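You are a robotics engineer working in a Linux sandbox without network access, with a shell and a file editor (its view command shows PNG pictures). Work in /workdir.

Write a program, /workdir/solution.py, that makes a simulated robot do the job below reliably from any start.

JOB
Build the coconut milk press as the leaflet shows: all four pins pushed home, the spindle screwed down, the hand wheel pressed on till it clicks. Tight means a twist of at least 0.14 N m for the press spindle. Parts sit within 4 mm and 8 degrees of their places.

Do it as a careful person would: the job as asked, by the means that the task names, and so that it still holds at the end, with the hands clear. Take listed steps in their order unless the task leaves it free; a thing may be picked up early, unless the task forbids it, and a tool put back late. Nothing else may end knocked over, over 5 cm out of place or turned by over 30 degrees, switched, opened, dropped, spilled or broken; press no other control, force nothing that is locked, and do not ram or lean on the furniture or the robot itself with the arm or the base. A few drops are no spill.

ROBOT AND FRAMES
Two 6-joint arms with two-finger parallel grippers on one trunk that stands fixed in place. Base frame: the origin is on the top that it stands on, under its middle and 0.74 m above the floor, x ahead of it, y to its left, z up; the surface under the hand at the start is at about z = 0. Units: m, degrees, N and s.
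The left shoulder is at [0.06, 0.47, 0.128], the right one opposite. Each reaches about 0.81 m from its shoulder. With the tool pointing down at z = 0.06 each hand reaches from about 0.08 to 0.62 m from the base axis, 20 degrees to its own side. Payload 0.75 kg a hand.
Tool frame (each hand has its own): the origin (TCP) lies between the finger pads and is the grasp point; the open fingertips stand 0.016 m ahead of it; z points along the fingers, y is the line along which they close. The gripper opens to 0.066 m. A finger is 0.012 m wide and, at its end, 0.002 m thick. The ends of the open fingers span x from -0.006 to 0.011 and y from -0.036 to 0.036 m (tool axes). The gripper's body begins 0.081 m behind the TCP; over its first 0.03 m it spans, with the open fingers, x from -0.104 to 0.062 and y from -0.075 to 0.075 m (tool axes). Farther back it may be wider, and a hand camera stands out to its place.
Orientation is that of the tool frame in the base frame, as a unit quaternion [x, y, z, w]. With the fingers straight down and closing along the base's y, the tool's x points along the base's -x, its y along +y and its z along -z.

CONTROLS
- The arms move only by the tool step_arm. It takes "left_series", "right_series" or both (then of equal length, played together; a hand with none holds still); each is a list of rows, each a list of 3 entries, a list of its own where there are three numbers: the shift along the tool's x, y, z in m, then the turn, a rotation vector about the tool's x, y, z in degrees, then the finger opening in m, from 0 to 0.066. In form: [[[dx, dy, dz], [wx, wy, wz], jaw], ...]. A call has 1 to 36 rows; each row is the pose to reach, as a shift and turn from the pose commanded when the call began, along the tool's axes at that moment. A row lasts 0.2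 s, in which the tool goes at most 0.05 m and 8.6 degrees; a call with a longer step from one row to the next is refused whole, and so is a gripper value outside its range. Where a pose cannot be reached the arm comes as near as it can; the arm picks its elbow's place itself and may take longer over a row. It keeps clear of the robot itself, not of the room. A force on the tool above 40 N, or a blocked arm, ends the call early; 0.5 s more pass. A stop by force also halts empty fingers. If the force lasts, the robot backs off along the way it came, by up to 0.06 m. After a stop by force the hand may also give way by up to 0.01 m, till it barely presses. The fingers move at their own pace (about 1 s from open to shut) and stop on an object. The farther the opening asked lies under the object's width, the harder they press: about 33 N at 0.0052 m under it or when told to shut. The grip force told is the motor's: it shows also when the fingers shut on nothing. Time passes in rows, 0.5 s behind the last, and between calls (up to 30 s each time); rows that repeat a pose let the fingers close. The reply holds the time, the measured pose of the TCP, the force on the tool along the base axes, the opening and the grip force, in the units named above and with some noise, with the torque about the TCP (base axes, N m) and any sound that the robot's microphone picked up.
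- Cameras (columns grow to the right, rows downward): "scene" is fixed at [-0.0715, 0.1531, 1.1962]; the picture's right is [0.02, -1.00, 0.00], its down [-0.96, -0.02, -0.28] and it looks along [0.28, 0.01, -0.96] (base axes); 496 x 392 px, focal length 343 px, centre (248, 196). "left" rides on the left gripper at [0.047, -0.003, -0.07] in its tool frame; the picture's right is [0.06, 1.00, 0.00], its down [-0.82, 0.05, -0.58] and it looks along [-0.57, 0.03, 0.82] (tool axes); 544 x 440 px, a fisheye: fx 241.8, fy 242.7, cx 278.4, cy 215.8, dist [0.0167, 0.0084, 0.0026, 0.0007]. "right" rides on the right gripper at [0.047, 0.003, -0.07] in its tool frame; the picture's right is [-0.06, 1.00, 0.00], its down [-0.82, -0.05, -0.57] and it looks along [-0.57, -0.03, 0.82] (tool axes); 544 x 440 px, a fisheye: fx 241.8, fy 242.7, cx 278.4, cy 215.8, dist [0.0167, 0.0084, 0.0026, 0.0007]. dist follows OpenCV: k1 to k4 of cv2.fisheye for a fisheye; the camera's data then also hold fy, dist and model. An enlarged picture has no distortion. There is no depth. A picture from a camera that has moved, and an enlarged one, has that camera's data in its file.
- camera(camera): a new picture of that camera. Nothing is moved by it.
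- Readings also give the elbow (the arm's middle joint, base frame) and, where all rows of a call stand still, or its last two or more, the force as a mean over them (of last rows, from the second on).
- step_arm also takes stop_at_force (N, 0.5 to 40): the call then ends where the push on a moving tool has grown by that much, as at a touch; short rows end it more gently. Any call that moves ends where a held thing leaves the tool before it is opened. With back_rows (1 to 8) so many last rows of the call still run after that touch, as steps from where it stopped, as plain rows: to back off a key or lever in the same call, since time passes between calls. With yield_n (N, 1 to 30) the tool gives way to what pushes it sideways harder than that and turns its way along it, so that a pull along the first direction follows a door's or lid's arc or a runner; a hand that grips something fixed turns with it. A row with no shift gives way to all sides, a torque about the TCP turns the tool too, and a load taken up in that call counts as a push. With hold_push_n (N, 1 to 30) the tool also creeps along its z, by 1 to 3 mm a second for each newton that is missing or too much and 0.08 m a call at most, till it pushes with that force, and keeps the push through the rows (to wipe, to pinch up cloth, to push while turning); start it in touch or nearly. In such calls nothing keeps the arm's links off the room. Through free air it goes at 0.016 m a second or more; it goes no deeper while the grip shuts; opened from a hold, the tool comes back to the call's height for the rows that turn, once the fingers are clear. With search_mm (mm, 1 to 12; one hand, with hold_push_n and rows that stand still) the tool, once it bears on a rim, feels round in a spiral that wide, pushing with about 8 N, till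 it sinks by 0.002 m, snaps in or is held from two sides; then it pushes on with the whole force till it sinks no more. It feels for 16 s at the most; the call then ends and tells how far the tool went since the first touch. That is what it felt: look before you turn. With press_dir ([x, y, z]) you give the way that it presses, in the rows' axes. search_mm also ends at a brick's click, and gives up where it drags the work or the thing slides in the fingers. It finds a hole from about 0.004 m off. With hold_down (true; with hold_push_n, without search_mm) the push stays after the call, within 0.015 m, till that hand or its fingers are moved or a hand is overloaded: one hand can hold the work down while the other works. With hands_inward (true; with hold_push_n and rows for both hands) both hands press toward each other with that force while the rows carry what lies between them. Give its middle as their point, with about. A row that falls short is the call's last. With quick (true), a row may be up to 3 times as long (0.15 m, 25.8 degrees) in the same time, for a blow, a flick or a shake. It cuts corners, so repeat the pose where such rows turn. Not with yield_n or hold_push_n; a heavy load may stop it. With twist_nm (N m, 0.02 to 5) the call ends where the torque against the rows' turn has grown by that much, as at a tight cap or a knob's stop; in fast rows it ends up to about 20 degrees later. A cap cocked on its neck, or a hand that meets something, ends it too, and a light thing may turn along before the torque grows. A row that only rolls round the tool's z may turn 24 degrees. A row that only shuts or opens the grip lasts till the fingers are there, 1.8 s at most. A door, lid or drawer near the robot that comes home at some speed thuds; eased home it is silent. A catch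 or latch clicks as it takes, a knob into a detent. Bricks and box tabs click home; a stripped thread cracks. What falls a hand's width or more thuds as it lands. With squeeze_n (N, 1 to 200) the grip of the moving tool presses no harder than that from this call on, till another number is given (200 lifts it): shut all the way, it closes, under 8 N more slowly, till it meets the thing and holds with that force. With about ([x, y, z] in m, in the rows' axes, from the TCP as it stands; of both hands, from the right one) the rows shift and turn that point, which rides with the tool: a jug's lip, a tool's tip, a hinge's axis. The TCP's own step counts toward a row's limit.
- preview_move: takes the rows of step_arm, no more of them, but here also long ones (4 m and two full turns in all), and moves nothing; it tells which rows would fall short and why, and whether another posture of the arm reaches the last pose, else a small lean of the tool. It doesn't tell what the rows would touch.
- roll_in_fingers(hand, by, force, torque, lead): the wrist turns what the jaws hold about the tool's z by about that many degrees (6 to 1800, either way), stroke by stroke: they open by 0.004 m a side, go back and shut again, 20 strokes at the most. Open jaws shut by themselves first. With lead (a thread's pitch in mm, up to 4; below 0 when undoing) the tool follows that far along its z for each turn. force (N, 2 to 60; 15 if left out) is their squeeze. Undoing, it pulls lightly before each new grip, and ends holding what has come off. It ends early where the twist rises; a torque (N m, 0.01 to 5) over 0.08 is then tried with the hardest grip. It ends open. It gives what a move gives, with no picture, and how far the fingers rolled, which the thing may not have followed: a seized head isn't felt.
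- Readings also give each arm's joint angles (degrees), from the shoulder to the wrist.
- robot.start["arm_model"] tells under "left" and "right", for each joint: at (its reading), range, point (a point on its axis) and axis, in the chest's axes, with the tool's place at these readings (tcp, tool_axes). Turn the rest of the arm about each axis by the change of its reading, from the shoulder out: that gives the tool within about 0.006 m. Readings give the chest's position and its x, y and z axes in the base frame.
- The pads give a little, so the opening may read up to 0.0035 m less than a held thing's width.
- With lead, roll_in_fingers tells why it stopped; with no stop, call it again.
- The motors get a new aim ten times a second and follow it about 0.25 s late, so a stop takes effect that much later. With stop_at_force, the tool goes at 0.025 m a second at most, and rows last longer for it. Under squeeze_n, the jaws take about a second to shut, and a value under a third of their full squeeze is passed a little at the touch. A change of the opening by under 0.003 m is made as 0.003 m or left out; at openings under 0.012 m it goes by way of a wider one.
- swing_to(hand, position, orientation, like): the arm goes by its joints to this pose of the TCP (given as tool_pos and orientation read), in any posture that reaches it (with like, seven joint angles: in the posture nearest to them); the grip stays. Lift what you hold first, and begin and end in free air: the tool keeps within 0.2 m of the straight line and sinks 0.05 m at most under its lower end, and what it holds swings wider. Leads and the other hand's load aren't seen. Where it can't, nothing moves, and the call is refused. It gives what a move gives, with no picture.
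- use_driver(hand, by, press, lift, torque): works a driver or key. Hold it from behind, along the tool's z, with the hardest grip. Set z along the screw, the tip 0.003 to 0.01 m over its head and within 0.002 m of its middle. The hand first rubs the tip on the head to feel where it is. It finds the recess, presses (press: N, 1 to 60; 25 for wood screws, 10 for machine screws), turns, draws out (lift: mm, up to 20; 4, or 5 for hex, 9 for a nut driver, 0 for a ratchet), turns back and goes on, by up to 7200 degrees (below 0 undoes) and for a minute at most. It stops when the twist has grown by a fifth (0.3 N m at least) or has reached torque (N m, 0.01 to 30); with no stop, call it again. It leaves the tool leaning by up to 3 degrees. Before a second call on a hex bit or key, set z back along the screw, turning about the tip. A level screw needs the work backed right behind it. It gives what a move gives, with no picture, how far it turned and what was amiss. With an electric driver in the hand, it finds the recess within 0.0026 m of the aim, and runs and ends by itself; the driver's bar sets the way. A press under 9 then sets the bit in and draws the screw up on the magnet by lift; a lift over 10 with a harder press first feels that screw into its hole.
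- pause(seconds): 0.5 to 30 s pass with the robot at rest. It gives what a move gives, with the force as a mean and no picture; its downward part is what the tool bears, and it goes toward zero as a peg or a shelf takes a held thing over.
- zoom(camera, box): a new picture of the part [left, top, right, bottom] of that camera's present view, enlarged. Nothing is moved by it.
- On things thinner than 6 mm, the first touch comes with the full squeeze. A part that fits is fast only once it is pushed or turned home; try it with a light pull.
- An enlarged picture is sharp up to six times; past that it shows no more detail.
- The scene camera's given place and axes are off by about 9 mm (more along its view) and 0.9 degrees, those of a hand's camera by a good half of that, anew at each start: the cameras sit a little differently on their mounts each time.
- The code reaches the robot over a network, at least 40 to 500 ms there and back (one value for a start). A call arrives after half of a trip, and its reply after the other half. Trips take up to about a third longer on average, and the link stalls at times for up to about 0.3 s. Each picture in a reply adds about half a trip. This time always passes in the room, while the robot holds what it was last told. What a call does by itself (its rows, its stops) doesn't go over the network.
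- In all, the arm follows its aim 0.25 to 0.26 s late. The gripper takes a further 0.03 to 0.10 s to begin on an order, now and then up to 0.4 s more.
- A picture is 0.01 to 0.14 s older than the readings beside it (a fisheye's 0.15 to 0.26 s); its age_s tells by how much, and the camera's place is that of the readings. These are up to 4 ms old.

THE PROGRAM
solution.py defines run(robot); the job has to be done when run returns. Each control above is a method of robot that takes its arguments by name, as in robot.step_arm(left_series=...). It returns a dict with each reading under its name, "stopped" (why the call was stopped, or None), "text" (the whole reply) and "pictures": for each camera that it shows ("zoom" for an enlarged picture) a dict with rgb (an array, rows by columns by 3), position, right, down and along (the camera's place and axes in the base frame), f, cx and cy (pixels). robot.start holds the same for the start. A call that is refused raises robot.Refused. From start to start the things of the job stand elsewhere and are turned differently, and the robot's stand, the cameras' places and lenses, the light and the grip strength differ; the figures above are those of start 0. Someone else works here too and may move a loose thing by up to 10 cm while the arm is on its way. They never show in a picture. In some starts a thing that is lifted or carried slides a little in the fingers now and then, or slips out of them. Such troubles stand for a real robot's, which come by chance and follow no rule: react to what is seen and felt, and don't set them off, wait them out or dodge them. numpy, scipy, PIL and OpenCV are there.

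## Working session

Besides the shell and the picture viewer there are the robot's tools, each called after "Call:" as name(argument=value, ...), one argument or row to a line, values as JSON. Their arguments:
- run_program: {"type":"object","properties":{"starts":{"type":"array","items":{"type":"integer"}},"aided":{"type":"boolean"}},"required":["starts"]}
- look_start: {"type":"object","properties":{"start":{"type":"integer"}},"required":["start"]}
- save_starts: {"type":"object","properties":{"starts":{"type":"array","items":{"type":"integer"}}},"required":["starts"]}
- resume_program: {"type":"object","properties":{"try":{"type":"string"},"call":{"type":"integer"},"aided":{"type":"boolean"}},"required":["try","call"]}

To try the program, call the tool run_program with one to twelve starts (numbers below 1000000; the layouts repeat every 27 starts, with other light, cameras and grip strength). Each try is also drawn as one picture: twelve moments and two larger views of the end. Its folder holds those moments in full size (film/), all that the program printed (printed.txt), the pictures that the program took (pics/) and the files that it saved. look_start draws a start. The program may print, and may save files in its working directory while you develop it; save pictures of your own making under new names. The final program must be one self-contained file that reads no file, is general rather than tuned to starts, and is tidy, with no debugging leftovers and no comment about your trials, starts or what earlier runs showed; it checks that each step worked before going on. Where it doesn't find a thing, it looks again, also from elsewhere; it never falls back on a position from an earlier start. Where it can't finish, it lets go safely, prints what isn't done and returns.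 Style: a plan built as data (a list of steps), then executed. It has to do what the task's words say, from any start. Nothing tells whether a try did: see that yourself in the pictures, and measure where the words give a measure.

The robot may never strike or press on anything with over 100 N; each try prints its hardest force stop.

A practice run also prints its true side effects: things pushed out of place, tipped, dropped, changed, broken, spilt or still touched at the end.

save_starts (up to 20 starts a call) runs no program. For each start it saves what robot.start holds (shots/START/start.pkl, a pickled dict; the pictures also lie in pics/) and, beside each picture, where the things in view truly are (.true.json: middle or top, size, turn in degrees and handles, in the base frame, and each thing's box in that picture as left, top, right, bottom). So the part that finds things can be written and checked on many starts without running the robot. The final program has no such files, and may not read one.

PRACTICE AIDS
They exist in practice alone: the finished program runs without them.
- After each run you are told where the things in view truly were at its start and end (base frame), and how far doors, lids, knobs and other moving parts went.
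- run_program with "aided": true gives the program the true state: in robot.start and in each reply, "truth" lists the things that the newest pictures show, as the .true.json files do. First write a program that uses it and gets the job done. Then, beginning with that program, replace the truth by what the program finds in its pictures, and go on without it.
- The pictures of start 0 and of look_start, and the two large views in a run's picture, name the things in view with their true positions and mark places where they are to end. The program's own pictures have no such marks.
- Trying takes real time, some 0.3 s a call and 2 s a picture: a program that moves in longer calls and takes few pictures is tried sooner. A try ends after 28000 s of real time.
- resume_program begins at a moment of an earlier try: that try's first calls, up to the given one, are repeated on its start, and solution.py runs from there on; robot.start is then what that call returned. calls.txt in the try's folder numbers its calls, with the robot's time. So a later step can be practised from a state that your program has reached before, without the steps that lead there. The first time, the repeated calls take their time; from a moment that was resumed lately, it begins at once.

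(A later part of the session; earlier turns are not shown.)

Call:
run_program(
  starts=[1,6,14,18,19,29,32,36,37,38],
)

```text
start 1: the program ran to its end; ended at 1874 s after 918 calls; force stops 0; side effects: none; picture: runs/035_start1/film.png
truly, at the start (base frame, m): steel cup middle [0.317, -0.297, 0.017], turned 131.0 degrees; spouted drip pan middle [0.429, -0.122, 0.011], turned -93.0 degrees; drain disc middle [0.453, -0.27, 0.015], turned -27.0 degrees; perforated sleeve middle [0.243, -0.152, 0.029], turned -3.0 degrees; wooden plunger middle [0.442, 0.534, 0.035], turned -132.0 degrees; pine upright middle [0.513, 0.145, 0.086], turned -172.0 degrees; pine upright middle [0.297, 0.467, 0.086], turned -169.0 degrees; cross beam middle [0.349, 0.251, 0.016], turned -1.0 degrees; cross pin middle [0.264, 0.418, 0.014], turned -88.0 degrees; cross pin middle [0.265, 0.382, 0.014], turned -88.0 degrees; cross pin middle [0.267, 0.346, 0.014], turned -88.0 degrees; cross pin middle [0.268, 0.31, 0.014], turned -88.0 degrees; press spindle middle [0.591, 0.291, 0.013], turned -23.0 degrees; hand wheel middle [0.149, 0.342, 0.015], turned -87.0 degrees; steel spindle middle [0.385, -0.545, 0.085], turned -90.0 degrees; brass back plate middle [0.435, -0.395, 0.02], turned 0.0 degrees
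truly, at the end (base frame, m): steel cup middle [0.302, 0.084, 0.027], turned -154.0 degrees; spouted drip pan middle [0.379, 0.084, 0.057], turned -90.0 degrees; drain disc middle [0.395, 0.083, 0.068], turned 48.0 degrees; perforated sleeve middle [0.395, 0.084, 0.087], turned 28.0 degrees; wooden plunger middle [0.396, 0.085, 0.099], turned 168.0 degrees; pine upright middle [0.395, 0.175, 0.102], turned 89.0 degrees; pine upright middle [0.395, -0.005, 0.102], turned 90.0 degrees; cross beam middle [0.395, 0.085, 0.174], turned -90.0 degrees; cross pin middle [0.388, 0.175, 0.172], turned -90.0 degrees; cross pin middle [0.387, -0.005, 0.172], turned -90.0 degrees; cross pin middle [0.388, 0.175, 0.03], turned -90.0 degrees; cross pin middle [0.388, -0.005, 0.03], turned -90.0 degrees; press spindle middle [0.395, 0.085, 0.178], turned 97.0 degrees; hand wheel middle [0.395, 0.085, 0.223], turned 56.0 degrees; brown mailer right inner wall middle [0.103, 0.698, 0.002], turned to 0.0 degrees (shut 90.0, open 0.0); brown mailer right wall top middle [0.103, 0.73, 0.002], turned to 0.0 degrees (shut 90.0, open 0.0)
truly, parts that move: brown mailer right inner wall turns from 90 (shut) to 0 (open) degrees: 0 at the start, 0 to 0 on the way, 0 at the end; brown mailer right wall top turns from 90 (shut) to 0 (open) degrees: 0 at the start, 0 to 0 on the way, 0 at the end; brown mailer right lid wing turns from 90 (shut) to 0 (open) degrees: 0 at the start, 0 to 0 on the way, 0 at the end; brown mailer right back ear turns from 90 (shut) to 0 (open) degrees: 0 at the start, 0 to 0 on the way, 0 at the end
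Trouble: the left arm was stopped in row 8 (left hand): the held thing left the tool; the commanded pose is now the measured one.
The press is built.

start 6: the program ran to its end; ended at 1742 s after 926 calls; force stops 0; side effects: none; picture: runs/035_start6/film.png
truly, at the start (base frame, m): steel cup middle [0.269, -0.13, 0.017], turned 135.0 degrees; spouted drip pan middle [0.401, -0.064, 0.011], turned -86.0 degrees; drain disc middle [0.317, -0.238, 0.015], turned 5.0 degrees; perforated sleeve middle [0.106, 0.092, 0.029], turned 49.0 degrees; wooden plunger middle [0.557, 0.212, 0.035], turned 95.0 degrees; pine upright middle [0.146, 0.249, 0.086], turned 21.0 degrees; pine upright middle [0.442, 0.471, 0.086], turned -147.0 degrees; cross beam middle [0.347, 0.299, 0.016], turned 177.0 degrees; cross pin middle [0.217, 0.475, 0.014], turned -72.0 degrees; cross pin middle [0.228, 0.441, 0.014], turned -72.0 degrees; cross pin middle [0.239, 0.407, 0.014], turned -72.0 degrees; cross pin middle [0.251, 0.373, 0.014], turned -72.0 degrees; press spindle middle [0.499, 0.131, 0.013], turned -26.0 degrees; hand wheel middle [0.556, 0.489, 0.015], turned 7.0 degrees; steel spindle middle [0.385, -0.495, 0.085], turned -90.0 degrees; toothed fin middle [0.253, -0.476, 0.032], turned -180.0 degrees
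truly, at the end (base frame, m): steel cup middle [0.301, 0.135, 0.027], turned -165.0 degrees; spouted drip pan middle [0.379, 0.136, 0.057], turned -90.0 degrees; drain disc middle [0.394, 0.136, 0.068], turned 20.0 degrees; perforated sleeve middle [0.394, 0.137, 0.087], turned 122.0 degrees; wooden plunger middle [0.394, 0.136, 0.099], turned 80.0 degrees; pine upright middle [0.395, 0.225, 0.102], turned 90.0 degrees; pine upright middle [0.395, 0.045, 0.102], turned 90.0 degrees; cross beam middle [0.395, 0.135, 0.174], turned 90.0 degrees; cross pin middle [0.388, 0.225, 0.03], turned 90.0 degrees; cross pin middle [0.388, 0.045, 0.172], turned -90.0 degrees; cross pin middle [0.387, 0.225, 0.172], turned -89.0 degrees; cross pin middle [0.388, 0.045, 0.03], turned -90.0 degrees; press spindle middle [0.395, 0.135, 0.178], turned -102.0 degrees; hand wheel middle [0.395, 0.135, 0.223], turned -34.0 degrees; brown mailer right inner wall middle [0.103, 0.748, 0.002], turned to 0.0 degrees (shut 90.0, open 0.0); brown mailer right wall top middle [0.103, 0.78, 0.002], turned to 0.0 degrees (shut 90.0, open 0.0)
truly, parts that move: brown mailer right inner wall turns from 90 (shut) to 0 (open) degrees: 0 at the start, 0 to 0 on the way, 0 at the end; brown mailer right wall top turns from 90 (shut) to 0 (open) degrees: 0 at the start, 0 to 0 on the way, 0 at the end; brown mailer right lid wing turns from 90 (shut) to 0 (open) degrees: 0 at the start, 0 to 0 on the way, 0 at the end
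Trouble: the left arm fell short of its aim.
Trouble: the left arm fell short of its aim.
Trouble: the left arm fell short of its aim.
Trouble: the left arm fell short of its aim.
Trouble: the left arm fell short of its aim.
The press is built.

start 14: the program ran to its end; ended at 1677 s after 946 calls; force stops 0; side effects: none; picture: runs/035_start14/film.png
truly, at the start (base frame, m): steel cup middle [0.211, 0.219, 0.017], turned 94.0 degrees; spouted drip pan middle [0.178, 0.01, 0.011], turned -157.0 degrees; drain disc middle [0.432, -0.169, 0.015], turned 44.0 degrees; perforated sleeve middle [0.197, -0.222, 0.029], turned -77.0 degrees; wooden plunger middle [0.611, 0.345, 0.035], turned 53.0 degrees; pine upright middle [0.508, 0.109, 0.086], turned -160.0 degrees; pine upright middle [0.439, 0.435, 0.086], turned 99.0 degrees; cross beam middle [0.552, 0.216, 0.016], turned -21.0 degrees; cross pin middle [0.268, 0.416, 0.014], turned -93.0 degrees; cross pin middle [0.266, 0.38, 0.014], turned -93.0 degrees; cross pin middle [0.264, 0.344, 0.014], turned -93.0 degrees; cross pin middle [0.262, 0.308, 0.014], turned -93.0 degrees; press spindle middle [0.142, 0.357, 0.013], turned -34.0 degrees; hand wheel middle [0.421, 0.551, 0.015], turned -115.0 degrees; steel spindle middle [0.385, -0.545, 0.085], turned -90.0 degrees; brass back plate middle [0.435, -0.395, 0.02], turned 0.0 degrees
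truly, at the end (base frame, m): steel cup middle [0.302, 0.086, 0.027], turned 141.0 degrees; spouted drip pan middle [0.379, 0.086, 0.057], turned -90.0 degrees; drain disc middle [0.395, 0.085, 0.068], turned 30.0 degrees; perforated sleeve middle [0.395, 0.085, 0.087], turned -6.0 degrees; wooden plunger middle [0.395, 0.085, 0.099], turned 22.0 degrees; pine upright middle [0.395, 0.175, 0.102], turned -90.0 degrees; pine upright middle [0.395, -0.005, 0.102], turned 90.0 degrees; cross beam middle [0.395, 0.085, 0.174], turned -90.0 degrees; cross pin middle [0.386, 0.176, 0.172], turned -91.0 degrees; cross pin middle [0.388, -0.004, 0.172], turned -90.0 degrees; cross pin middle [0.388, 0.175, 0.03], turned -90.0 degrees; cross pin middle [0.388, -0.005, 0.03], turned -90.0 degrees; press spindle middle [0.395, 0.085, 0.178], turned 124.0 degrees; hand wheel middle [0.395, 0.085, 0.223], turned 146.0 degrees; brown mailer right inner wall middle [0.103, 0.698, 0.002], turned to 0.0 degrees (shut 90.0, open 0.0); brown mailer right wall top middle [0.103, 0.73, 0.002], turned to 0.0 degrees (shut 90.0, open 0.0)
truly, parts that move: brown mailer right wall top turns from 90 (shut) to 0 (open) degrees: 0 at the start, 0 to 0 on the way, 0 at the end; brown mailer right inner wall turns from 90 (shut) to 0 (open) degrees: 0 at the start, 0 to 0 on the way, 0 at the end; brown mailer right lid wing turns from 90 (shut) to 0 (open) degrees: 0 at the start, 0 to 0 on the way, 0 at the end; brown mailer right back ear turns from 90 (shut) to 0 (open) degrees: 0 at the start, 0 to 0 on the way, 0 at the end
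Trouble: the cup is not where it was.
Trouble: the right arm was stopped in row 5 (right hand): the held thing left the tool; the commanded pose is now the measured one.
The press is built.

start 18: the program ran to its end; ended at 1752 s after 911 calls; force stops 0; side effects: none; picture: runs/035_start18/film.png
truly, at the start (base frame, m): steel cup middle [0.18, 0.152, 0.017], turned 155.0 degrees; spouted drip pan middle [0.376, -0.114, 0.011], turned 9.0 degrees; drain disc middle [0.131, -0.105, 0.015], turned -115.0 degrees; perforated sleeve middle [0.221, -0.236, 0.029], turned -30.0 degrees; wooden plunger middle [0.583, 0.292, 0.035], turned -133.0 degrees; pine upright middle [0.256, 0.186, 0.086], turned -173.0 degrees; pine upright middle [0.158, 0.294, 0.086], turned 19.0 degrees; cross beam middle [0.401, 0.255, 0.016], turned 0.0 degrees; cross pin middle [0.263, 0.456, 0.014], turned -93.0 degrees; cross pin middle [0.261, 0.42, 0.014], turned -93.0 degrees; cross pin middle [0.259, 0.385, 0.014], turned -93.0 degrees; cross pin middle [0.258, 0.349, 0.014], turned -93.0 degrees; press spindle middle [0.364, 0.488, 0.013], turned -91.0 degrees; hand wheel middle [0.648, 0.4, 0.015], turned 105.0 degrees; steel spindle middle [0.385, -0.545, 0.085], turned -90.0 degrees; brass back plate middle [0.435, -0.395, 0.02], turned 0.0 degrees
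truly, at the end (base frame, m): steel cup middle [0.301, 0.084, 0.028], turned -98.0 degrees; spouted drip pan middle [0.379, 0.083, 0.057], turned -88.0 degrees; drain disc middle [0.393, 0.084, 0.068], turned -84.0 degrees; perforated sleeve middle [0.393, 0.084, 0.087], turned 40.0 degrees; wooden plunger middle [0.394, 0.085, 0.099], turned -163.0 degrees; pine upright middle [0.395, -0.005, 0.102], turned 90.0 degrees; pine upright middle [0.395, 0.175, 0.102], turned 90.0 degrees; cross beam middle [0.395, 0.085, 0.174], turned 90.0 degrees; cross pin middle [0.387, 0.175, 0.172], turned -90.0 degrees; cross pin middle [0.386, -0.005, 0.172], turned -91.0 degrees; cross pin middle [0.388, 0.175, 0.03], turned -90.0 degrees; cross pin middle [0.388, -0.005, 0.03], turned -89.0 degrees; press spindle middle [0.395, 0.085, 0.178], turned 146.0 degrees; hand wheel middle [0.395, 0.085, 0.223], turned 58.0 degrees; brown mailer right inner wall middle [0.103, 0.698, 0.002], turned to 0.0 degrees (shut 90.0, open 0.0); brown mailer right wall top middle [0.103, 0.73, 0.002], turned to 0.0 degrees (shut 90.0, open 0.0)
truly, parts that move: brown mailer right inner wall turns from 90 (shut) to 0 (open) degrees: 0 at the start, 0 to 0 on the way, 0 at the end; brown mailer right wall top turns from 90 (shut) to 0 (open) degrees: 0 at the start, 0 to 0 on the way, 0 at the end; brown mailer right lid wing turns from 90 (shut) to 0 (open) degrees: 0 at the start, 0 to 0 on the way, 0 at the end; brown mailer right back ear turns from 90 (shut) to 0 (open) degrees: 0 at the start, 0 to 0 on the way, 0 at the end
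Trouble: something holds the left arm up.
The press is built.

start 19: the program ran to its end; ended at 2002 s after 930 calls; force stops 0; side effects: none; picture: runs/035_start19/film.png
truly, at the start (base frame, m): steel cup middle [0.434, -0.28, 0.017], turned -145.0 degrees; spouted drip pan middle [0.434, -0.136, 0.011], turned -107.0 degrees; drain disc middle [0.15, -0.179, 0.015], turned 67.0 degrees; perforated sleeve middle [0.198, -0.041, 0.029], turned -50.0 degrees; wooden plunger middle [0.608, 0.396, 0.035], turned -42.0 degrees; pine upright middle [0.133, 0.264, 0.086], turned 101.0 degrees; pine upright middle [0.455, 0.447, 0.086], turned 30.0 degrees; cross beam middle [0.485, 0.261, 0.016], turned 6.0 degrees; cross pin middle [0.264, 0.456, 0.014], turned -85.0 degrees; cross pin middle [0.267, 0.42, 0.014], turned -85.0 degrees; cross pin middle [0.27, 0.384, 0.014], turned -85.0 degrees; cross pin middle [0.273, 0.348, 0.014], turned -85.0 degrees; press spindle middle [0.043, 0.327, 0.013], turned -139.0 degrees; hand wheel middle [0.423, 0.557, 0.015], turned -61.0 degrees; steel spindle middle [0.385, -0.545, 0.085], turned -90.0 degrees; brass back plate middle [0.435, -0.395, 0.02], turned 0.0 degrees
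truly, at the end (base frame, m): steel cup middle [0.303, 0.084, 0.027], turned -70.0 degrees; spouted drip pan middle [0.38, 0.086, 0.057], turned -92.0 degrees; drain disc middle [0.396, 0.087, 0.068], turned 83.0 degrees; perforated sleeve middle [0.396, 0.086, 0.087], turned -25.0 degrees; wooden plunger middle [0.396, 0.086, 0.099], turned -71.0 degrees; pine upright middle [0.395, 0.175, 0.102], turned 89.0 degrees; pine upright middle [0.395, -0.005, 0.102], turned -90.0 degrees; cross beam middle [0.395, 0.086, 0.174], turned -90.0 degrees; cross pin middle [0.386, 0.175, 0.172], turned -90.0 degrees; cross pin middle [0.386, -0.004, 0.172], turned -90.0 degrees; cross pin middle [0.388, 0.175, 0.03], turned -90.0 degrees; cross pin middle [0.388, -0.005, 0.031], turned -90.0 degrees; press spindle middle [0.395, 0.086, 0.178], turned 126.0 degrees; hand wheel middle [0.395, 0.086, 0.223], turned -78.0 degrees; brown mailer right inner wall middle [0.103, 0.698, 0.002], turned to 0.0 degrees (shut 90.0, open 0.0); brown mailer right wall top middle [0.103, 0.73, 0.002], turned to 0.0 degrees (shut 90.0, open 0.0)
truly, parts that move: brown mailer right wall top turns from 90 (shut) to 0 (open) degrees: 0 at the start, 0 to 0 on the way, 0 at the end; brown mailer right inner wall turns from 90 (shut) to 0 (open) degrees: 0 at the start, 0 to 0 on the way, 0 at the end
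Trouble: the pan is not where it was.
The press is built.

start 29: the program ran to its end; ended at 1829 s after 957 calls; force stops 0; side effects: none; picture: runs/035_start29/film.png
truly, at the start (base frame, m): steel cup middle [0.222, -0.042, 0.017], turned 151.0 degrees; spouted drip pan middle [0.434, -0.13, 0.011], turned -90.0 degrees; drain disc middle [0.444, -0.268, 0.015], turned 22.0 degrees; perforated sleeve middle [0.133, 0.129, 0.029], turned 40.0 degrees; wooden plunger middle [0.343, 0.55, 0.035], turned 174.0 degrees; pine upright middle [0.432, 0.435, 0.086], turned 24.0 degrees; pine upright middle [0.476, 0.11, 0.086], turned -163.0 degrees; cross beam middle [0.526, 0.244, 0.016], turned -21.0 degrees; cross pin middle [0.221, 0.467, 0.014], turned -66.0 degrees; cross pin middle [0.236, 0.434, 0.014], turned -66.0 degrees; cross pin middle [0.25, 0.401, 0.014], turned -66.0 degrees; cross pin middle [0.265, 0.368, 0.014], turned -66.0 degrees; press spindle middle [0.171, 0.267, 0.013], turned 161.0 degrees; hand wheel middle [0.593, 0.5, 0.015], turned 96.0 degrees; steel spindle middle [0.385, -0.545, 0.085], turned -90.0 degrees; brass back plate middle [0.435, -0.395, 0.02], turned 0.0 degrees
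truly, at the end (base frame, m): steel cup middle [0.302, 0.085, 0.027], turned -179.0 degrees; spouted drip pan middle [0.378, 0.085, 0.057], turned -90.0 degrees; drain disc middle [0.394, 0.084, 0.068], turned 124.0 degrees; perforated sleeve middle [0.393, 0.085, 0.087], turned 98.0 degrees; wooden plunger middle [0.393, 0.084, 0.099], turned 115.0 degrees; pine upright middle [0.395, -0.005, 0.102], turned -90.0 degrees; pine upright middle [0.395, 0.175, 0.102], turned -90.0 degrees; cross beam middle [0.395, 0.085, 0.174], turned -90.0 degrees; cross pin middle [0.387, 0.176, 0.172], turned -91.0 degrees; cross pin middle [0.388, -0.005, 0.172], turned -90.0 degrees; cross pin middle [0.388, 0.175, 0.03], turned -89.0 degrees; cross pin middle [0.388, -0.005, 0.03], turned -90.0 degrees; press spindle middle [0.395, 0.085, 0.178], turned 124.0 degrees; hand wheel middle [0.395, 0.085, 0.223], turned 54.0 degrees; brown mailer right inner wall middle [0.103, 0.698, 0.002], turned to 0.0 degrees (shut 90.0, open 0.0); brown mailer right wall top middle [0.103, 0.73, 0.002], turned to 0.0 degrees (shut 90.0, open 0.0)
truly, parts that move: brown mailer right inner wall turns from 90 (shut) to 0 (open) degrees: 0 at the start, 0 to 0 on the way, 0 at the end; brown mailer right wall top turns from 90 (shut) to 0 (open) degrees: 0 at the start, 0 to 0 on the way, 0 at the end; brown mailer right lid wing turns from 90 (shut) to 0 (open) degrees: 0 at the start, 0 to 0 on the way, 0 at the end
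Trouble: the right arm was stopped in row 6 (right hand): the held thing left the tool; the commanded pose is now the measured one.
Trouble: the left arm fell short of its aim.
Trouble: the left arm fell short of its aim.
The press is built.

start 32: the program ran to its end; ended at 1729 s after 915 calls; force stops 0; side effects: none; picture: runs/035_start32/film.png
truly, at the start (base frame, m): steel cup middle [0.135, 0.037, 0.017], turned 2.0 degrees; spouted drip pan middle [0.359, -0.133, 0.011], turned -73.0 degrees; drain disc middle [0.387, -0.281, 0.015], turned -103.0 degrees; perforated sleeve middle [0.21, -0.163, 0.029], turned -14.0 degrees; wooden plunger middle [0.451, 0.561, 0.035], turned -14.0 degrees; pine upright middle [0.518, 0.153, 0.086], turned 120.0 degrees; pine upright middle [0.468, 0.474, 0.086], turned 115.0 degrees; cross beam middle [0.151, 0.236, 0.016], turned -91.0 degrees; cross pin middle [0.257, 0.451, 0.014], turned -98.0 degrees; cross pin middle [0.252, 0.415, 0.014], turned -98.0 degrees; cross pin middle [0.248, 0.379, 0.014], turned -98.0 degrees; cross pin middle [0.243, 0.344, 0.014], turned -98.0 degrees; press spindle middle [0.608, 0.255, 0.013], turned -84.0 degrees; hand wheel middle [0.559, 0.449, 0.015], turned -151.0 degrees; steel spindle middle [0.385, -0.545, 0.085], turned -90.0 degrees; brass back plate middle [0.435, -0.395, 0.02], turned 0.0 degrees
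truly, at the end (base frame, m): steel cup middle [0.303, 0.085, 0.027], turned 17.0 degrees; spouted drip pan middle [0.379, 0.085, 0.057], turned -90.0 degrees; drain disc middle [0.396, 0.086, 0.068], turned -14.0 degrees; perforated sleeve middle [0.396, 0.086, 0.087], turned -4.0 degrees; wooden plunger middle [0.395, 0.085, 0.099], turned -28.0 degrees; pine upright middle [0.395, -0.005, 0.102], turned 90.0 degrees; pine upright middle [0.395, 0.175, 0.102], turned 90.0 degrees; cross beam middle [0.395, 0.085, 0.174], turned -90.0 degrees; cross pin middle [0.389, 0.175, 0.172], turned -90.0 degrees; cross pin middle [0.388, -0.005, 0.172], turned -90.0 degrees; cross pin middle [0.388, 0.175, 0.03], turned -90.0 degrees; cross pin middle [0.388, -0.005, 0.03], turned -90.0 degrees; press spindle middle [0.395, 0.085, 0.178], turned -151.0 degrees; hand wheel middle [0.395, 0.085, 0.223], turned 147.0 degrees; brown mailer right inner wall middle [0.103, 0.698, 0.002], turned to 0.0 degrees (shut 90.0, open 0.0); brown mailer right wall top middle [0.103, 0.73, 0.002], turned to 0.0 degrees (shut 90.0, open 0.0)
truly, parts that move: brown mailer right inner wall turns from 90 (shut) to 0 (open) degrees: 0 at the start, 0 to 0 on the way, 0 at the end; brown mailer right wall top turns from 90 (shut) to 0 (open) degrees: 0 at the start, 0 to 0 on the way, 0 at the end; brown mailer right lid wing turns from 90 (shut) to 0 (open) degrees: 0 at the start, 0 to 0 on the way, 0 at the end; brown mailer right back ear turns from 90 (shut) to 0 (open) degrees: 0 at the start, 0 to 0 on the way, 0 at the end
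The press is built.

start 36: the program ran to its end; ended at 1934 s after 946 calls; force stops 0; side effects: none; picture: runs/035_start36/film.png
truly, at the start (base frame, m): steel cup middle [0.189, 0.048, 0.017], turned -75.0 degrees; spouted drip pan middle [0.372, -0.127, 0.011], turned 102.0 degrees; drain disc middle [0.406, -0.277, 0.015], turned -123.0 degrees; perforated sleeve middle [0.103, -0.163, 0.029], turned 28.0 degrees; wooden plunger middle [0.158, 0.233, 0.035], turned -92.0 degrees; pine upright middle [0.382, 0.449, 0.086], turned 20.0 degrees; pine upright middle [0.559, 0.178, 0.086], turned 111.0 degrees; cross beam middle [0.636, 0.33, 0.016], turned 99.0 degrees; cross pin middle [0.226, 0.471, 0.014], turned -88.0 degrees; cross pin middle [0.228, 0.435, 0.014], turned -88.0 degrees; cross pin middle [0.229, 0.4, 0.014], turned -88.0 degrees; cross pin middle [0.231, 0.364, 0.014], turned -88.0 degrees; press spindle middle [0.489, 0.146, 0.013], turned -35.0 degrees; hand wheel middle [0.263, 0.267, 0.015], turned 47.0 degrees; upright holder middle [0.42, 0.355, 0.014], turned -90.0 degrees; pin rest middle [0.228, 0.417, 0.01], turned -88.0 degrees
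truly, at the end (base frame, m): steel cup middle [0.301, 0.085, 0.027], turned -15.0 degrees; spouted drip pan middle [0.379, 0.087, 0.057], turned -90.0 degrees; drain disc middle [0.394, 0.086, 0.068], turned -46.0 degrees; perforated sleeve middle [0.394, 0.087, 0.087], turned 71.0 degrees; wooden plunger middle [0.395, 0.086, 0.099], turned -78.0 degrees; pine upright middle [0.395, -0.005, 0.102], turned -90.0 degrees; pine upright middle [0.395, 0.175, 0.102], turned 90.0 degrees; cross beam middle [0.395, 0.085, 0.174], turned 90.0 degrees; cross pin middle [0.387, -0.004, 0.172], turned -91.0 degrees; cross pin middle [0.387, 0.176, 0.172], turned -91.0 degrees; cross pin middle [0.388, 0.175, 0.03], turned -90.0 degrees; cross pin middle [0.388, -0.005, 0.03], turned -90.0 degrees; press spindle middle [0.395, 0.085, 0.178], turned 81.0 degrees; hand wheel middle [0.395, 0.085, 0.223], turned 103.0 degrees; brown mailer right inner wall middle [0.103, 0.698, 0.002], turned to 0.0 degrees (shut 90.0, open 0.0); brown mailer right wall top middle [0.103, 0.73, 0.002], turned to 0.0 degrees (shut 90.0, open 0.0)
truly, parts that move: brown mailer right inner wall turns from 90 (shut) to 0 (open) degrees: 0 at the start, 0 to 0 on the way, 0 at the end; brown mailer right wall top turns from 90 (shut) to 0 (open) degrees: 0 at the start, 0 to 0 on the way, 0 at the end; brown mailer right lid wing turns from 90 (shut) to 0 (open) degrees: 0 at the start, 0 to 0 on the way, 0 at the end; brown mailer right back ear turns from 90 (shut) to 0 (open) degrees: 0 at the start, 0 to 0 on the way, 0 at the end
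Trouble: something holds the left arm up.
The press is built.

start 37: the program ran to its end; ended at 1632 s after 887 calls; force stops 0; side effects: none; picture: runs/035_start37/film.png
truly, at the start (base frame, m): steel cup middle [0.443, -0.125, 0.017], turned 56.0 degrees; spouted drip pan middle [0.18, 0.092, 0.011], turned 166.0 degrees; drain disc middle [0.194, -0.065, 0.015], turned -161.0 degrees; perforated sleeve middle [0.169, -0.231, 0.029], turned -114.0 degrees; wooden plunger middle [0.186, 0.277, 0.035], turned -154.0 degrees; pine upright middle [0.398, 0.42, 0.086], turned 117.0 degrees; pine upright middle [0.299, 0.242, 0.086], turned -174.0 degrees; cross beam middle [0.532, 0.19, 0.016], turned 100.0 degrees; cross pin middle [0.221, 0.474, 0.014], turned -85.0 degrees; cross pin middle [0.224, 0.438, 0.014], turned -85.0 degrees; cross pin middle [0.227, 0.402, 0.014], turned -85.0 degrees; cross pin middle [0.23, 0.366, 0.014], turned -85.0 degrees; press spindle middle [0.34, 0.556, 0.013], turned -13.0 degrees; hand wheel middle [0.497, 0.502, 0.015], turned 106.0 degrees; steel spindle middle [0.385, -0.545, 0.085], turned -90.0 degrees; brass back plate middle [0.435, -0.395, 0.02], turned 0.0 degrees
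truly, at the end (base frame, m): steel cup middle [0.302, 0.085, 0.027], turned 56.0 degrees; spouted drip pan middle [0.378, 0.085, 0.057], turned -90.0 degrees; drain disc middle [0.395, 0.087, 0.068], turned -131.0 degrees; perforated sleeve middle [0.396, 0.087, 0.087], turned -45.0 degrees; wooden plunger middle [0.395, 0.086, 0.099], turned -124.0 degrees; pine upright middle [0.395, 0.175, 0.102], turned 90.0 degrees; pine upright middle [0.395, -0.005, 0.102], turned 90.0 degrees; cross beam middle [0.395, 0.086, 0.174], turned 90.0 degrees; cross pin middle [0.386, 0.176, 0.172], turned -90.0 degrees; cross pin middle [0.389, -0.004, 0.172], turned -90.0 degrees; cross pin middle [0.388, 0.175, 0.03], turned -90.0 degrees; cross pin middle [0.388, -0.005, 0.03], turned -90.0 degrees; press spindle middle [0.395, 0.086, 0.178], turned 176.0 degrees; hand wheel middle [0.395, 0.086, 0.223], turned 56.0 degrees; brown mailer right inner wall middle [0.103, 0.698, 0.002], turned to 0.0 degrees (shut 90.0, open 0.0); brown mailer right wall top middle [0.103, 0.73, 0.002], turned to 0.0 degrees (shut 90.0, open 0.0)
truly, parts that move: brown mailer right inner wall turns from 90 (shut) to 0 (open) degrees: 0 at the start, 0 to 0 on the way, 0 at the end; brown mailer right wall top turns from 90 (shut) to 0 (open) degrees: 0 at the start, 0 to 0 on the way, 0 at the end; brown mailer right back ear turns from 90 (shut) to 0 (open) degrees: 0 at the start, 0 to 0 on the way, 0 at the end; brown mailer right lid wing turns from 90 (shut) to 0 (open) degrees: 0 at the start, 0 to 0 on the way, 0 at the end
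The press is built.

start 38: the program ran to its end; ended at 2292 s after 1213 calls; force stops 0; side effects: none; picture: runs/035_start38/film.png
truly, at the start (base frame, m): steel cup middle [0.173, 0.026, 0.017], turned -17.0 degrees; spouted drip pan middle [0.366, -0.139, 0.011], turned -104.0 degrees; drain disc middle [0.41, -0.278, 0.015], turned 106.0 degrees; perforated sleeve middle [0.163, -0.161, 0.029], turned 57.0 degrees; wooden plunger middle [0.277, 0.285, 0.035], turned 9.0 degrees; pine upright middle [0.574, 0.37, 0.086], turned -94.0 degrees; pine upright middle [0.057, 0.239, 0.086], turned 121.0 degrees; cross beam middle [0.609, 0.234, 0.016], turned -161.0 degrees; cross pin middle [0.257, 0.471, 0.014], turned -98.0 degrees; cross pin middle [0.252, 0.435, 0.014], turned -98.0 degrees; cross pin middle [0.247, 0.4, 0.014], turned -98.0 degrees; cross pin middle [0.242, 0.364, 0.014], turned -98.0 degrees; press spindle middle [0.226, 0.179, 0.013], turned -60.0 degrees; hand wheel middle [0.347, 0.581, 0.015], turned -65.0 degrees; steel spindle middle [0.385, -0.545, 0.085], turned -90.0 degrees; brass back plate middle [0.435, -0.395, 0.02], turned 0.0 degrees
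truly, at the end (base frame, m): steel cup middle [0.302, 0.085, 0.027], turned 44.0 degrees; spouted drip pan middle [0.379, 0.084, 0.057], turned -90.0 degrees; drain disc middle [0.396, 0.084, 0.068], turned -164.0 degrees; perforated sleeve middle [0.396, 0.085, 0.087], turned 88.0 degrees; wooden plunger middle [0.395, 0.085, 0.099], turned 10.0 degrees; pine upright middle [0.395, -0.005, 0.102], turned 90.0 degrees; pine upright middle [0.395, 0.175, 0.102], turned -90.0 degrees; cross beam middle [0.395, 0.086, 0.174], turned 90.0 degrees; cross pin middle [0.387, -0.005, 0.172], turned -90.0 degrees; cross pin middle [0.388, 0.175, 0.172], turned -90.0 degrees; cross pin middle [0.388, 0.175, 0.03], turned -90.0 degrees; cross pin middle [0.388, -0.005, 0.03], turned -91.0 degrees; press spindle middle [0.395, 0.086, 0.178], turned 48.0 degrees; hand wheel middle [0.395, 0.086, 0.223], turned -80.0 degrees; brown mailer right inner wall middle [0.103, 0.698, 0.002], turned to 0.0 degrees (shut 90.0, open 0.0); brown mailer right wall top middle [0.103, 0.73, 0.002], turned to 0.0 degrees (shut 90.0, open 0.0)
truly, parts that move: brown mailer right inner wall turns from 90 (shut) to 0 (open) degrees: 0 at the start, 0 to 0 on the way, 0 at the end; brown mailer right wall top turns from 90 (shut) to 0 (open) degrees: 0 at the start, 0 to 0 on the way, 0 at the end; brown mailer right back ear turns from 90 (shut) to 0 (open) degrees: 0 at the start, 0 to 0 on the way, 0 at the end; brown mailer right lid wing turns from 90 (shut) to 0 (open) degrees: 0 at the start, 0 to 0 on the way, 0 at the end
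Trouble: something holds the right arm up.
Trouble: the upright 2 has slid in the fingers.
Trouble: the upright 2 does not go in.
Trouble: the upright 2 is not where it was.
The press is built.
```

```bash
cd /workdir && cp solution.py /tmp/sol035.py && rm -rf /tmp/src_bak8 && cp -r src /tmp/src_bak8
for s in 1 6 14 18 19 29 32 36 37 38; do echo "== $s"; grep -E "TROUBLE|GONE|PURSUE|UNDONE|RESCUE|CLEARING|SOUND" runs/035_start$s/log.txt | cut -c1-150; done
```

```text
== 1
356 TROUBLE the left arm was stopped in row 8 (left hand): the held thing left the tool; the commanded pose is now the measured one
893 SOUND ['heard: snap']
== 6
350 PURSUE upright 2 q0.37 [-4.8  0.7 -1.4  0.3  2.1 -0.3]
354 PURSUE upright 2 q0.36 [-1.8  0.2 -0.3  0.1  0.7 -0.5]
360 PURSUE upright 2 q0.33 [ 40.9  -0.1   5.8  -0.  -22.    1.3]
463 TROUBLE the left arm fell short of its aim
467 TROUBLE the left arm fell short of its aim
471 TROUBLE the left arm fell short of its aim
475 TROUBLE the left arm fell short of its aim
479 TROUBLE the left arm fell short of its aim
509 GONE pin 4
883 SOUND ['heard: snap']
899 UNDONE ['push the upper right pin home']
== 14
98 TROUBLE the cup is not where it was
193 TROUBLE the right arm was stopped in row 5 (right hand): the held thing left the tool; the commanded pose is now the measured one
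896 SOUND ['heard: snap']
915 UNDONE ['push the upper right pin home']
== 18
333 PURSUE upright 1 q0.32 [-2.6  0.7 -0.4  0.2  1.   0.3]
337 PURSUE upright 1 q0.33 [-1.7  0.6 -0.3  0.2  0.7  0.2]
343 PURSUE upright 1 q0.34 [-0.3 -0.2  0.1 -0.1  0.1 -0.3]
422 TROUBLE something holds the left arm up
880 SOUND ['heard: snap']
== 19
125 TROUBLE the pan is not where it was
899 SOUND ['heard: snap']
== 29
180 TROUBLE the right arm was stopped in row 6 (right hand): the held thing left the tool; the commanded pose is now the measured one
561 TROUBLE the left arm fell short of its aim
575 TROUBLE the left arm fell short of its aim
907 SOUND ['heard: snap']
923 UNDONE ['push the upper right pin home']
== 32
846 SOUND ['heard: snap']
859 UNDONE ['push the upper left pin home']
865 UNDONE ['push the upper right pin home']
== 36
563 TROUBLE something holds the left arm up
918 SOUND ['heard: snap']
== 37
838 SOUND ['heard: snap']
857 UNDONE ['push the upper right pin home']
== 38
229 TROUBLE something holds the right arm up
351 PURSUE upright 2 q0.37 [  3.7   1.7   2.5   2.7  -0.3 -14.6]
355 PURSUE upright 2 q0.44 [ -0.2  -8.9 -15.2   2.   -0.  -11.7]
355 TROUBLE the upright 2 has slid in the fingers
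358 PURSUE upright 2 q0.40 [ 0.9 -1.9  0.1 -0.7 -0.2 -2.1]
361 PURSUE upright 2 q0.40 [ 0.7 -1.5 -0.2 -0.6 -0.2 -1.8]
399 PURSUE upright 2 q0.39 [-0.2  3.6  0.1  2.   0.2  0.6]
403 PURSUE upright 2 q0.39 [ 0.1  0.1  0.1  0.3 -0.   0.5]
419 PURSUE upright 2 q0.44 [-0.  -2.5  4.1 -1.3 -0.1 -0.8]
430 PURSUE upright 2 q0.39 [  0.2  -7.  -23.6  -4.4  -0.    0.3]
434 PURSUE upright 2 q0.44 [-0.1 -1.8  3.9 -0.9 -0.  -0.8]
443 PURSUE upright 2 q0.40 [ 0.  -0.8  4.  -0.4 -0.   0.3]
472 PURSUE upright 2 q0.42 [ 0.1  2.9  0.1  1.6 -0.1 -0.5]
476 PURSUE upright 2 q0.40 [ 0.1 -1.3  3.8 -0.6 -0.   0.2]
492 PURSUE upright 2 q0.44 [ 0.2  1.7  0.1  1.  -0.2 -0.2]
496 PURSUE upright 2 q0.38 [ 0.1 -2.2  3.9 -1.1 -0.1 -0.3]
509 PURSUE upright 2 q0.44 [-0.1  0.5  0.   0.3  0.   0.2]
513 PURSUE upright 2 q0.38 [ -1.7  -4.2 -24.1  -3.4   0.3  -5. ]
528 PURSUE upright 2 q0.43 [-0.4  3.2  0.1  1.7  0.2 -0. ]
543 PURSUE upright 2 q0.36 [ -0.2  -8.3 -23.5  -5.1   0.   -0.6]
544 TROUBLE the upright 2 does not go in
547 PURSUE upright 2 q0.38 [ 1.3 -4.9  0.2 -2.1 -0.5  0.9]
578 TROUBLE the upright 2 is not where it was
583 GONE upright 1
1185 SOUND ['heard: snap']
```

```bash
cd /workdir && grep -h -i -B3 -A1 "out of reach" runs/035_start6/texts.txt runs/035_start29/texts.txt | cut -c1-330 | head -50; cat src/f_plan.py
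```

```text
left_grasp_force: 0.1
left_joint angles: [37.7, -34.2, 0.0, 153.9, -8.0, 53.0, -115.4]
left_elbow: [-0.0342, 0.543, 0.4098]
left hand out of reach, approached as far as the arm can: row 30 (row 30: the arm would meet the robot's body; short by 0.004 m and 0.0 degrees)
right_tool_pos: [0.0661, -0.7151, 0.3316]
--
left_grasp_force: 0.1
left_joint angles: [37.0, -33.9, 0.0, 153.8, -7.6, 53.3, -111.4]
left_elbow: [-0.034, 0.5409, 0.4098]
left hand out of reach, approached as far as the arm can: row 4 (row 4: the arm would meet the robot's body; short by 0.001 m and 6.0 degrees)
right_tool_pos: [0.0661, -0.7151, 0.3316]
--
left_grasp_force: 0.0
left_joint angles: [37.0, -33.8, 0.0, 153.6, -7.6, 53.3, -111.3]
left_elbow: [-0.034, 0.5409, 0.4098]
left hand out of reach, approached as far as the arm can: row 1 (row 1: the arm would meet the robot's body; short by 0.004 m and 1.0 degrees)
right_tool_pos: [0.0661, -0.7151, 0.3316]
--
left_grasp_force: 0.2
left_joint angles: [36.7, -33.0, 0.0, 153.2, -7.5, 53.6, -105.4]
left_elbow: [-0.0309, 0.538, 0.4121]
left hand out of reach, approached as far as the arm can: row 5 (row 5: the arm would meet the robot's body; short by 0.001 m and 6.0 degrees)
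right_tool_pos: [0.0661, -0.7151, 0.3316]
--
left_grasp_force: 0.1
left_joint angles: [35.2, -32.9, 0.0, 152.9, -6.7, 54.2, -100.7]
left_elbow: [-0.0319, 0.535, 0.4121]
left hand out of reach, approached as far as the arm can: row 4 (row 4: the arm would meet the robot's body; short by 0.001 m and 4.0 degrees)
right_tool_pos: [0.0661, -0.7151, 0.3316]
--
left_grasp_force: 0.0
left_joint angles: [11.5, -23.7, 0.0, 153.9, 7.8, 51.5, 34.9]
left_elbow: [-0.0051, 0.4831, 0.4272]
left hand out of reach, approached as far as the arm can: row 2 (row 2: the arm would meet the robot's body; short by 0.008 m and 0.0 degrees)
right_tool_pos: [0.0493, -0.7128, 0.3338]
--
left_grasp_force: 0.1
left_joint angles: [12.3, -25.0, 0.0, 154.1, 7.5, 52.3, -144.3]
left_elbow: [-0.0111, 0.486, 0.4249]
left hand out of reach, approached as far as the arm can: row 2 (row 2: the arm would meet the robot's body; short by 0.009 m and 0.0 degrees)
right_tool_pos: [0.0493, -0.7128, 0.3338]


# ---------------------------------------------------------------- keeping clear of things

FAR = 0.06
FINGER_BALLS = np.array([(-3.7, 1.3, 15, 2.3), (6.5, 1.3, 15, 2.3), (-3, 3.5, 7, 3.5), (7, 3.5, 7, 3.5),
                         (-6, 6, -3, 5), (8, 6, -3, 5), (-10, 11, -18, 8), (10, 11, -18, 8), (-16, 15, -40, 12),
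                         (16, 15, -40, 12), (-8, 16, -62, 13), (8, 16, -62, 13)]) * MM
PALM_BALLS = np.array([(x, y, -85, 15) for x in (-8, 8) for y in (-63, -38, -13, 13, 38, 63)]
                      + [(x, y, z, 18) for x, z in ((-82, -120), (-101, -111)) for y in (-10, 10)]
                      + [(50, 0, -82, 13), (30, 0, -86, 9), (-24, 0, -110, 25), (-5, 0, -112, 24), (-57, 0, -123, 15),
                         (0, 0, -155, 42), (0, 0, -198, 38)]) * MM
FOOT_STEPS = np.array([(111, 88), (63, 144)]) * MM
LINK_BALLS = {1: [(0, 0, 0.17), (0, 0, 0.24), (0.03, 0, 0.3)], 2: [(0, 0, z) for z in (0, 0.06, 0.12, 0.18, 0.24)]}


def hand_balls(width):
    """Balls (x, y, z, radius) in the tool frame that fill the hand."""
    return np.vstack([PALM_BALLS] + [(FINGER_BALLS + (0, width / 2, 0, 0)) * (1, side, 1, 1) for side in (-1, 1)])


def carry_all(poses, points):
    return points @ np.swapaxes(poses[..., :3, :3], -1, -2) + poses[..., None, :3, 3]


def foot_room(hand, q, balls):
    """How far the hand, at these joint readings, is from the stepped zone round its arm's foot that the robot bars."""
    balls = balls[:len(PALM_BALLS) + 2 * len(FINGER_BALLS)]
    points = carry_all(tool_at(hand, q), balls[:, :3])
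    beyond = np.stack([np.linalg.norm(points[..., :2] - shoulder(hand)[:2], axis=-1), points[..., 2]], -1)[..., None, :] - FOOT_STEPS
    return ((np.linalg.norm(np.maximum(beyond, 0), axis=-1) + np.minimum(beyond.max(-1), 0)).min(-1) - balls[:, 3]).min(-1)


SQUARE, TALLEST = 0.01, 0.27
SQUARES = np.moveaxis(np.mgrid[-0.1:0.9:SQUARE, -0.9:1.0:SQUARE, 0:1], 0, -1)[:, :, 0]


class Clutter:
    """What stands on the bench without a known shape, as a height over each of its squares."""

    def __init__(self, heights):
        self.heights = heights  # dev
        free = np.arange(0.001, 0.6, SQUARE) > heights[..., None]
        self.field = (ndimage.distance_transform_edt(free).astype(np.float32) - 0.7) * SQUARE

    def distance(self, points):
        return ndimage.map_coordinates(self.field, (points - SQUARES[0, 0]).T / SQUARE, order=1, mode='nearest')


class Obstacles:
    """The bench, things of known shape on it, and unknown clutter; for an arm with this mount and these joint errors."""

    def __init__(self, bodies, clutter=None, floor=0.0, mount=np.eye(4), errors=0.0):
        self.bodies, self.clutter, self.floor, self.mount, self.errors = bodies, clutter, floor, mount, errors

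    def distance(self, points):
        result = np.minimum(points[:, 2] - self.floor, 2 * FAR)
        if self.clutter is not None:
            result = np.minimum(result, self.clutter.distance(points))
        x, y, z = np.ascontiguousarray(points.T)
        for shape, pose in self.bodies:
            corners = carry(pose, shape.corners)
            low, high = corners.min(0) - FAR, corners.max(0) + FAR
            i = np.flatnonzero((x > low[0]) & (x < high[0]) & (y > low[1]) & (y < high[1]) & (z < high[2]))
            if len(i):
                result[i] = np.minimum(result[i], shape.distance(carry(inv(pose), points[i])))
        return result

    def room(self, poses, balls):
        """The free room round balls that ride with each pose."""
        points = carry_all(poses, balls[:, :3])
        return (self.distance(points.reshape(-1, 3)).reshape(points.shape[:-1]) - balls[:, 3]).min(-1)

    def arm_room(self, hand, q, balls):
        frames = self.mount @ chain(hand, q)
        links = [self.room(frames[:, k], np.c_[spots, np.full(len(spots), 0.045)]) for k, spots in LINK_BALLS.items()]
        return np.min(links + [foot_room(hand, q - self.errors, balls), self.room(frames[:, 6], balls)], axis=0)


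def joint_length(hand, a, b):
    """A rough measure of how far the arm's parts travel between postures, in metres."""
    return np.linalg.norm((a - b) * np.radians([0.45, 0.45, 0.4, 0.22, 0.25, 0.1]), axis=-1)


def find_way(hand, start, goal, obstacles, balls, margin=0.022):
    """Postures from start to goal between which straight joint moves keep clear; None if there are none."""
    ends = np.array([start, goal])
    places, rooms = tool_at(hand, ends)[:, :3, 3], obstacles.arm_room(hand, ends, balls)

    def clear(q):
        away = np.linalg.norm(tool_at(hand, q)[:, None, :3, 3] - places, axis=2)
        return obstacles.arm_room(hand, q, balls) >= np.minimum((rooms + 0.12 * away).min(1) - 2 * MM, margin)

    def free(a, b):
        return clear(np.linspace(a, b, int(joint_length(hand, a, b) / 0.012) + 3)).all()

    if free(start, goal):
        return ends
    for count, spread in ((60, 1.0), (200, 2.0), (500, 3.5)):
        part = DICE.choice([0, 1, 0, 1, 0.25, 0.5, 0.75], count)[:, None]
        tools = tool_at(hand, start + (goal - start) * part + DICE.normal(size=(count, 6)) * spread * (4, 0, 0, 6, 8, 10))
        inward = (shoulder(hand) - tools[:, :3, 3]) * (1, 1, 0) * DICE.uniform(-0.05, 0.25 * spread, (count, 1)).clip(None, 0.6)
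        tools[:, :3, 3] += inward + EZ * DICE.uniform(0, 0.25, (count, 1))
        nodes = posture(hand, tools)
        nodes = nodes[leeway(nodes) > 0]
        nodes = np.vstack([ends, nodes[clear(nodes)]]) if len(nodes) else ends
        lengths = joint_length(hand, nodes[:, None], nodes) + 0.08
        lengths[0, 1] = lengths[1, 0] = np.inf
        checked = set()
        for _ in range(count + 60):
            before = dijkstra(lengths, indices=1, return_predecessors=True)[1]
            if before[0] < 0:
                break
            way = [0]
            while way[-1] != 1:
                way.append(before[way[-1]])
            for i, j in zip(way, way[1:]):
                if (i, j) not in checked and not free(nodes[i], nodes[j]):
                    lengths[i, j] = lengths[j, i] = np.inf
                    break
                checked |= {(i, j), (j, i)}
            else:
                return nodes[way]
    return None


def awkwardness(hand, tools, obstacles, balls, least=1.5 * MM):
    """What speaks against each tool pose; infinite where it is out of reach or too close to something."""
    shape, tools = tools.shape[:-2], tools.reshape(-1, 4, 4)
    q = posture(hand, inv(obstacles.mount) @ tools)
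    spare = leeway(q)
    cost = np.full(len(q), np.inf)
    i = np.flatnonzero((spare > 0) & (tools[:, 2, 2] < 0.1))
    if len(i):
        room = obstacles.arm_room(hand, q[i], balls)
        tilt = np.degrees(np.arccos(np.clip(-tools[i, 2, 2], -1, 1)))
        cramp = np.where(room < least - 3 * MM, np.inf, 5 * np.maximum(least - room, 0) / MM)
        cost[i] = (cramp + (tilt / 45) ** 2 + 0.5 * (q[i, 3] / 120) ** 2 + 0.3 * (q[i, 5] / 150) ** 2 + 5 * tools[i, 2, 1] ** 2
                   + 2 * np.exp(-spare[i] / 7) + 2 * np.exp(-np.maximum(room, 0) / 0.007) + 5 * np.exp((22 - q[i, 2]) / 16))
    return cost.reshape(shape)
```

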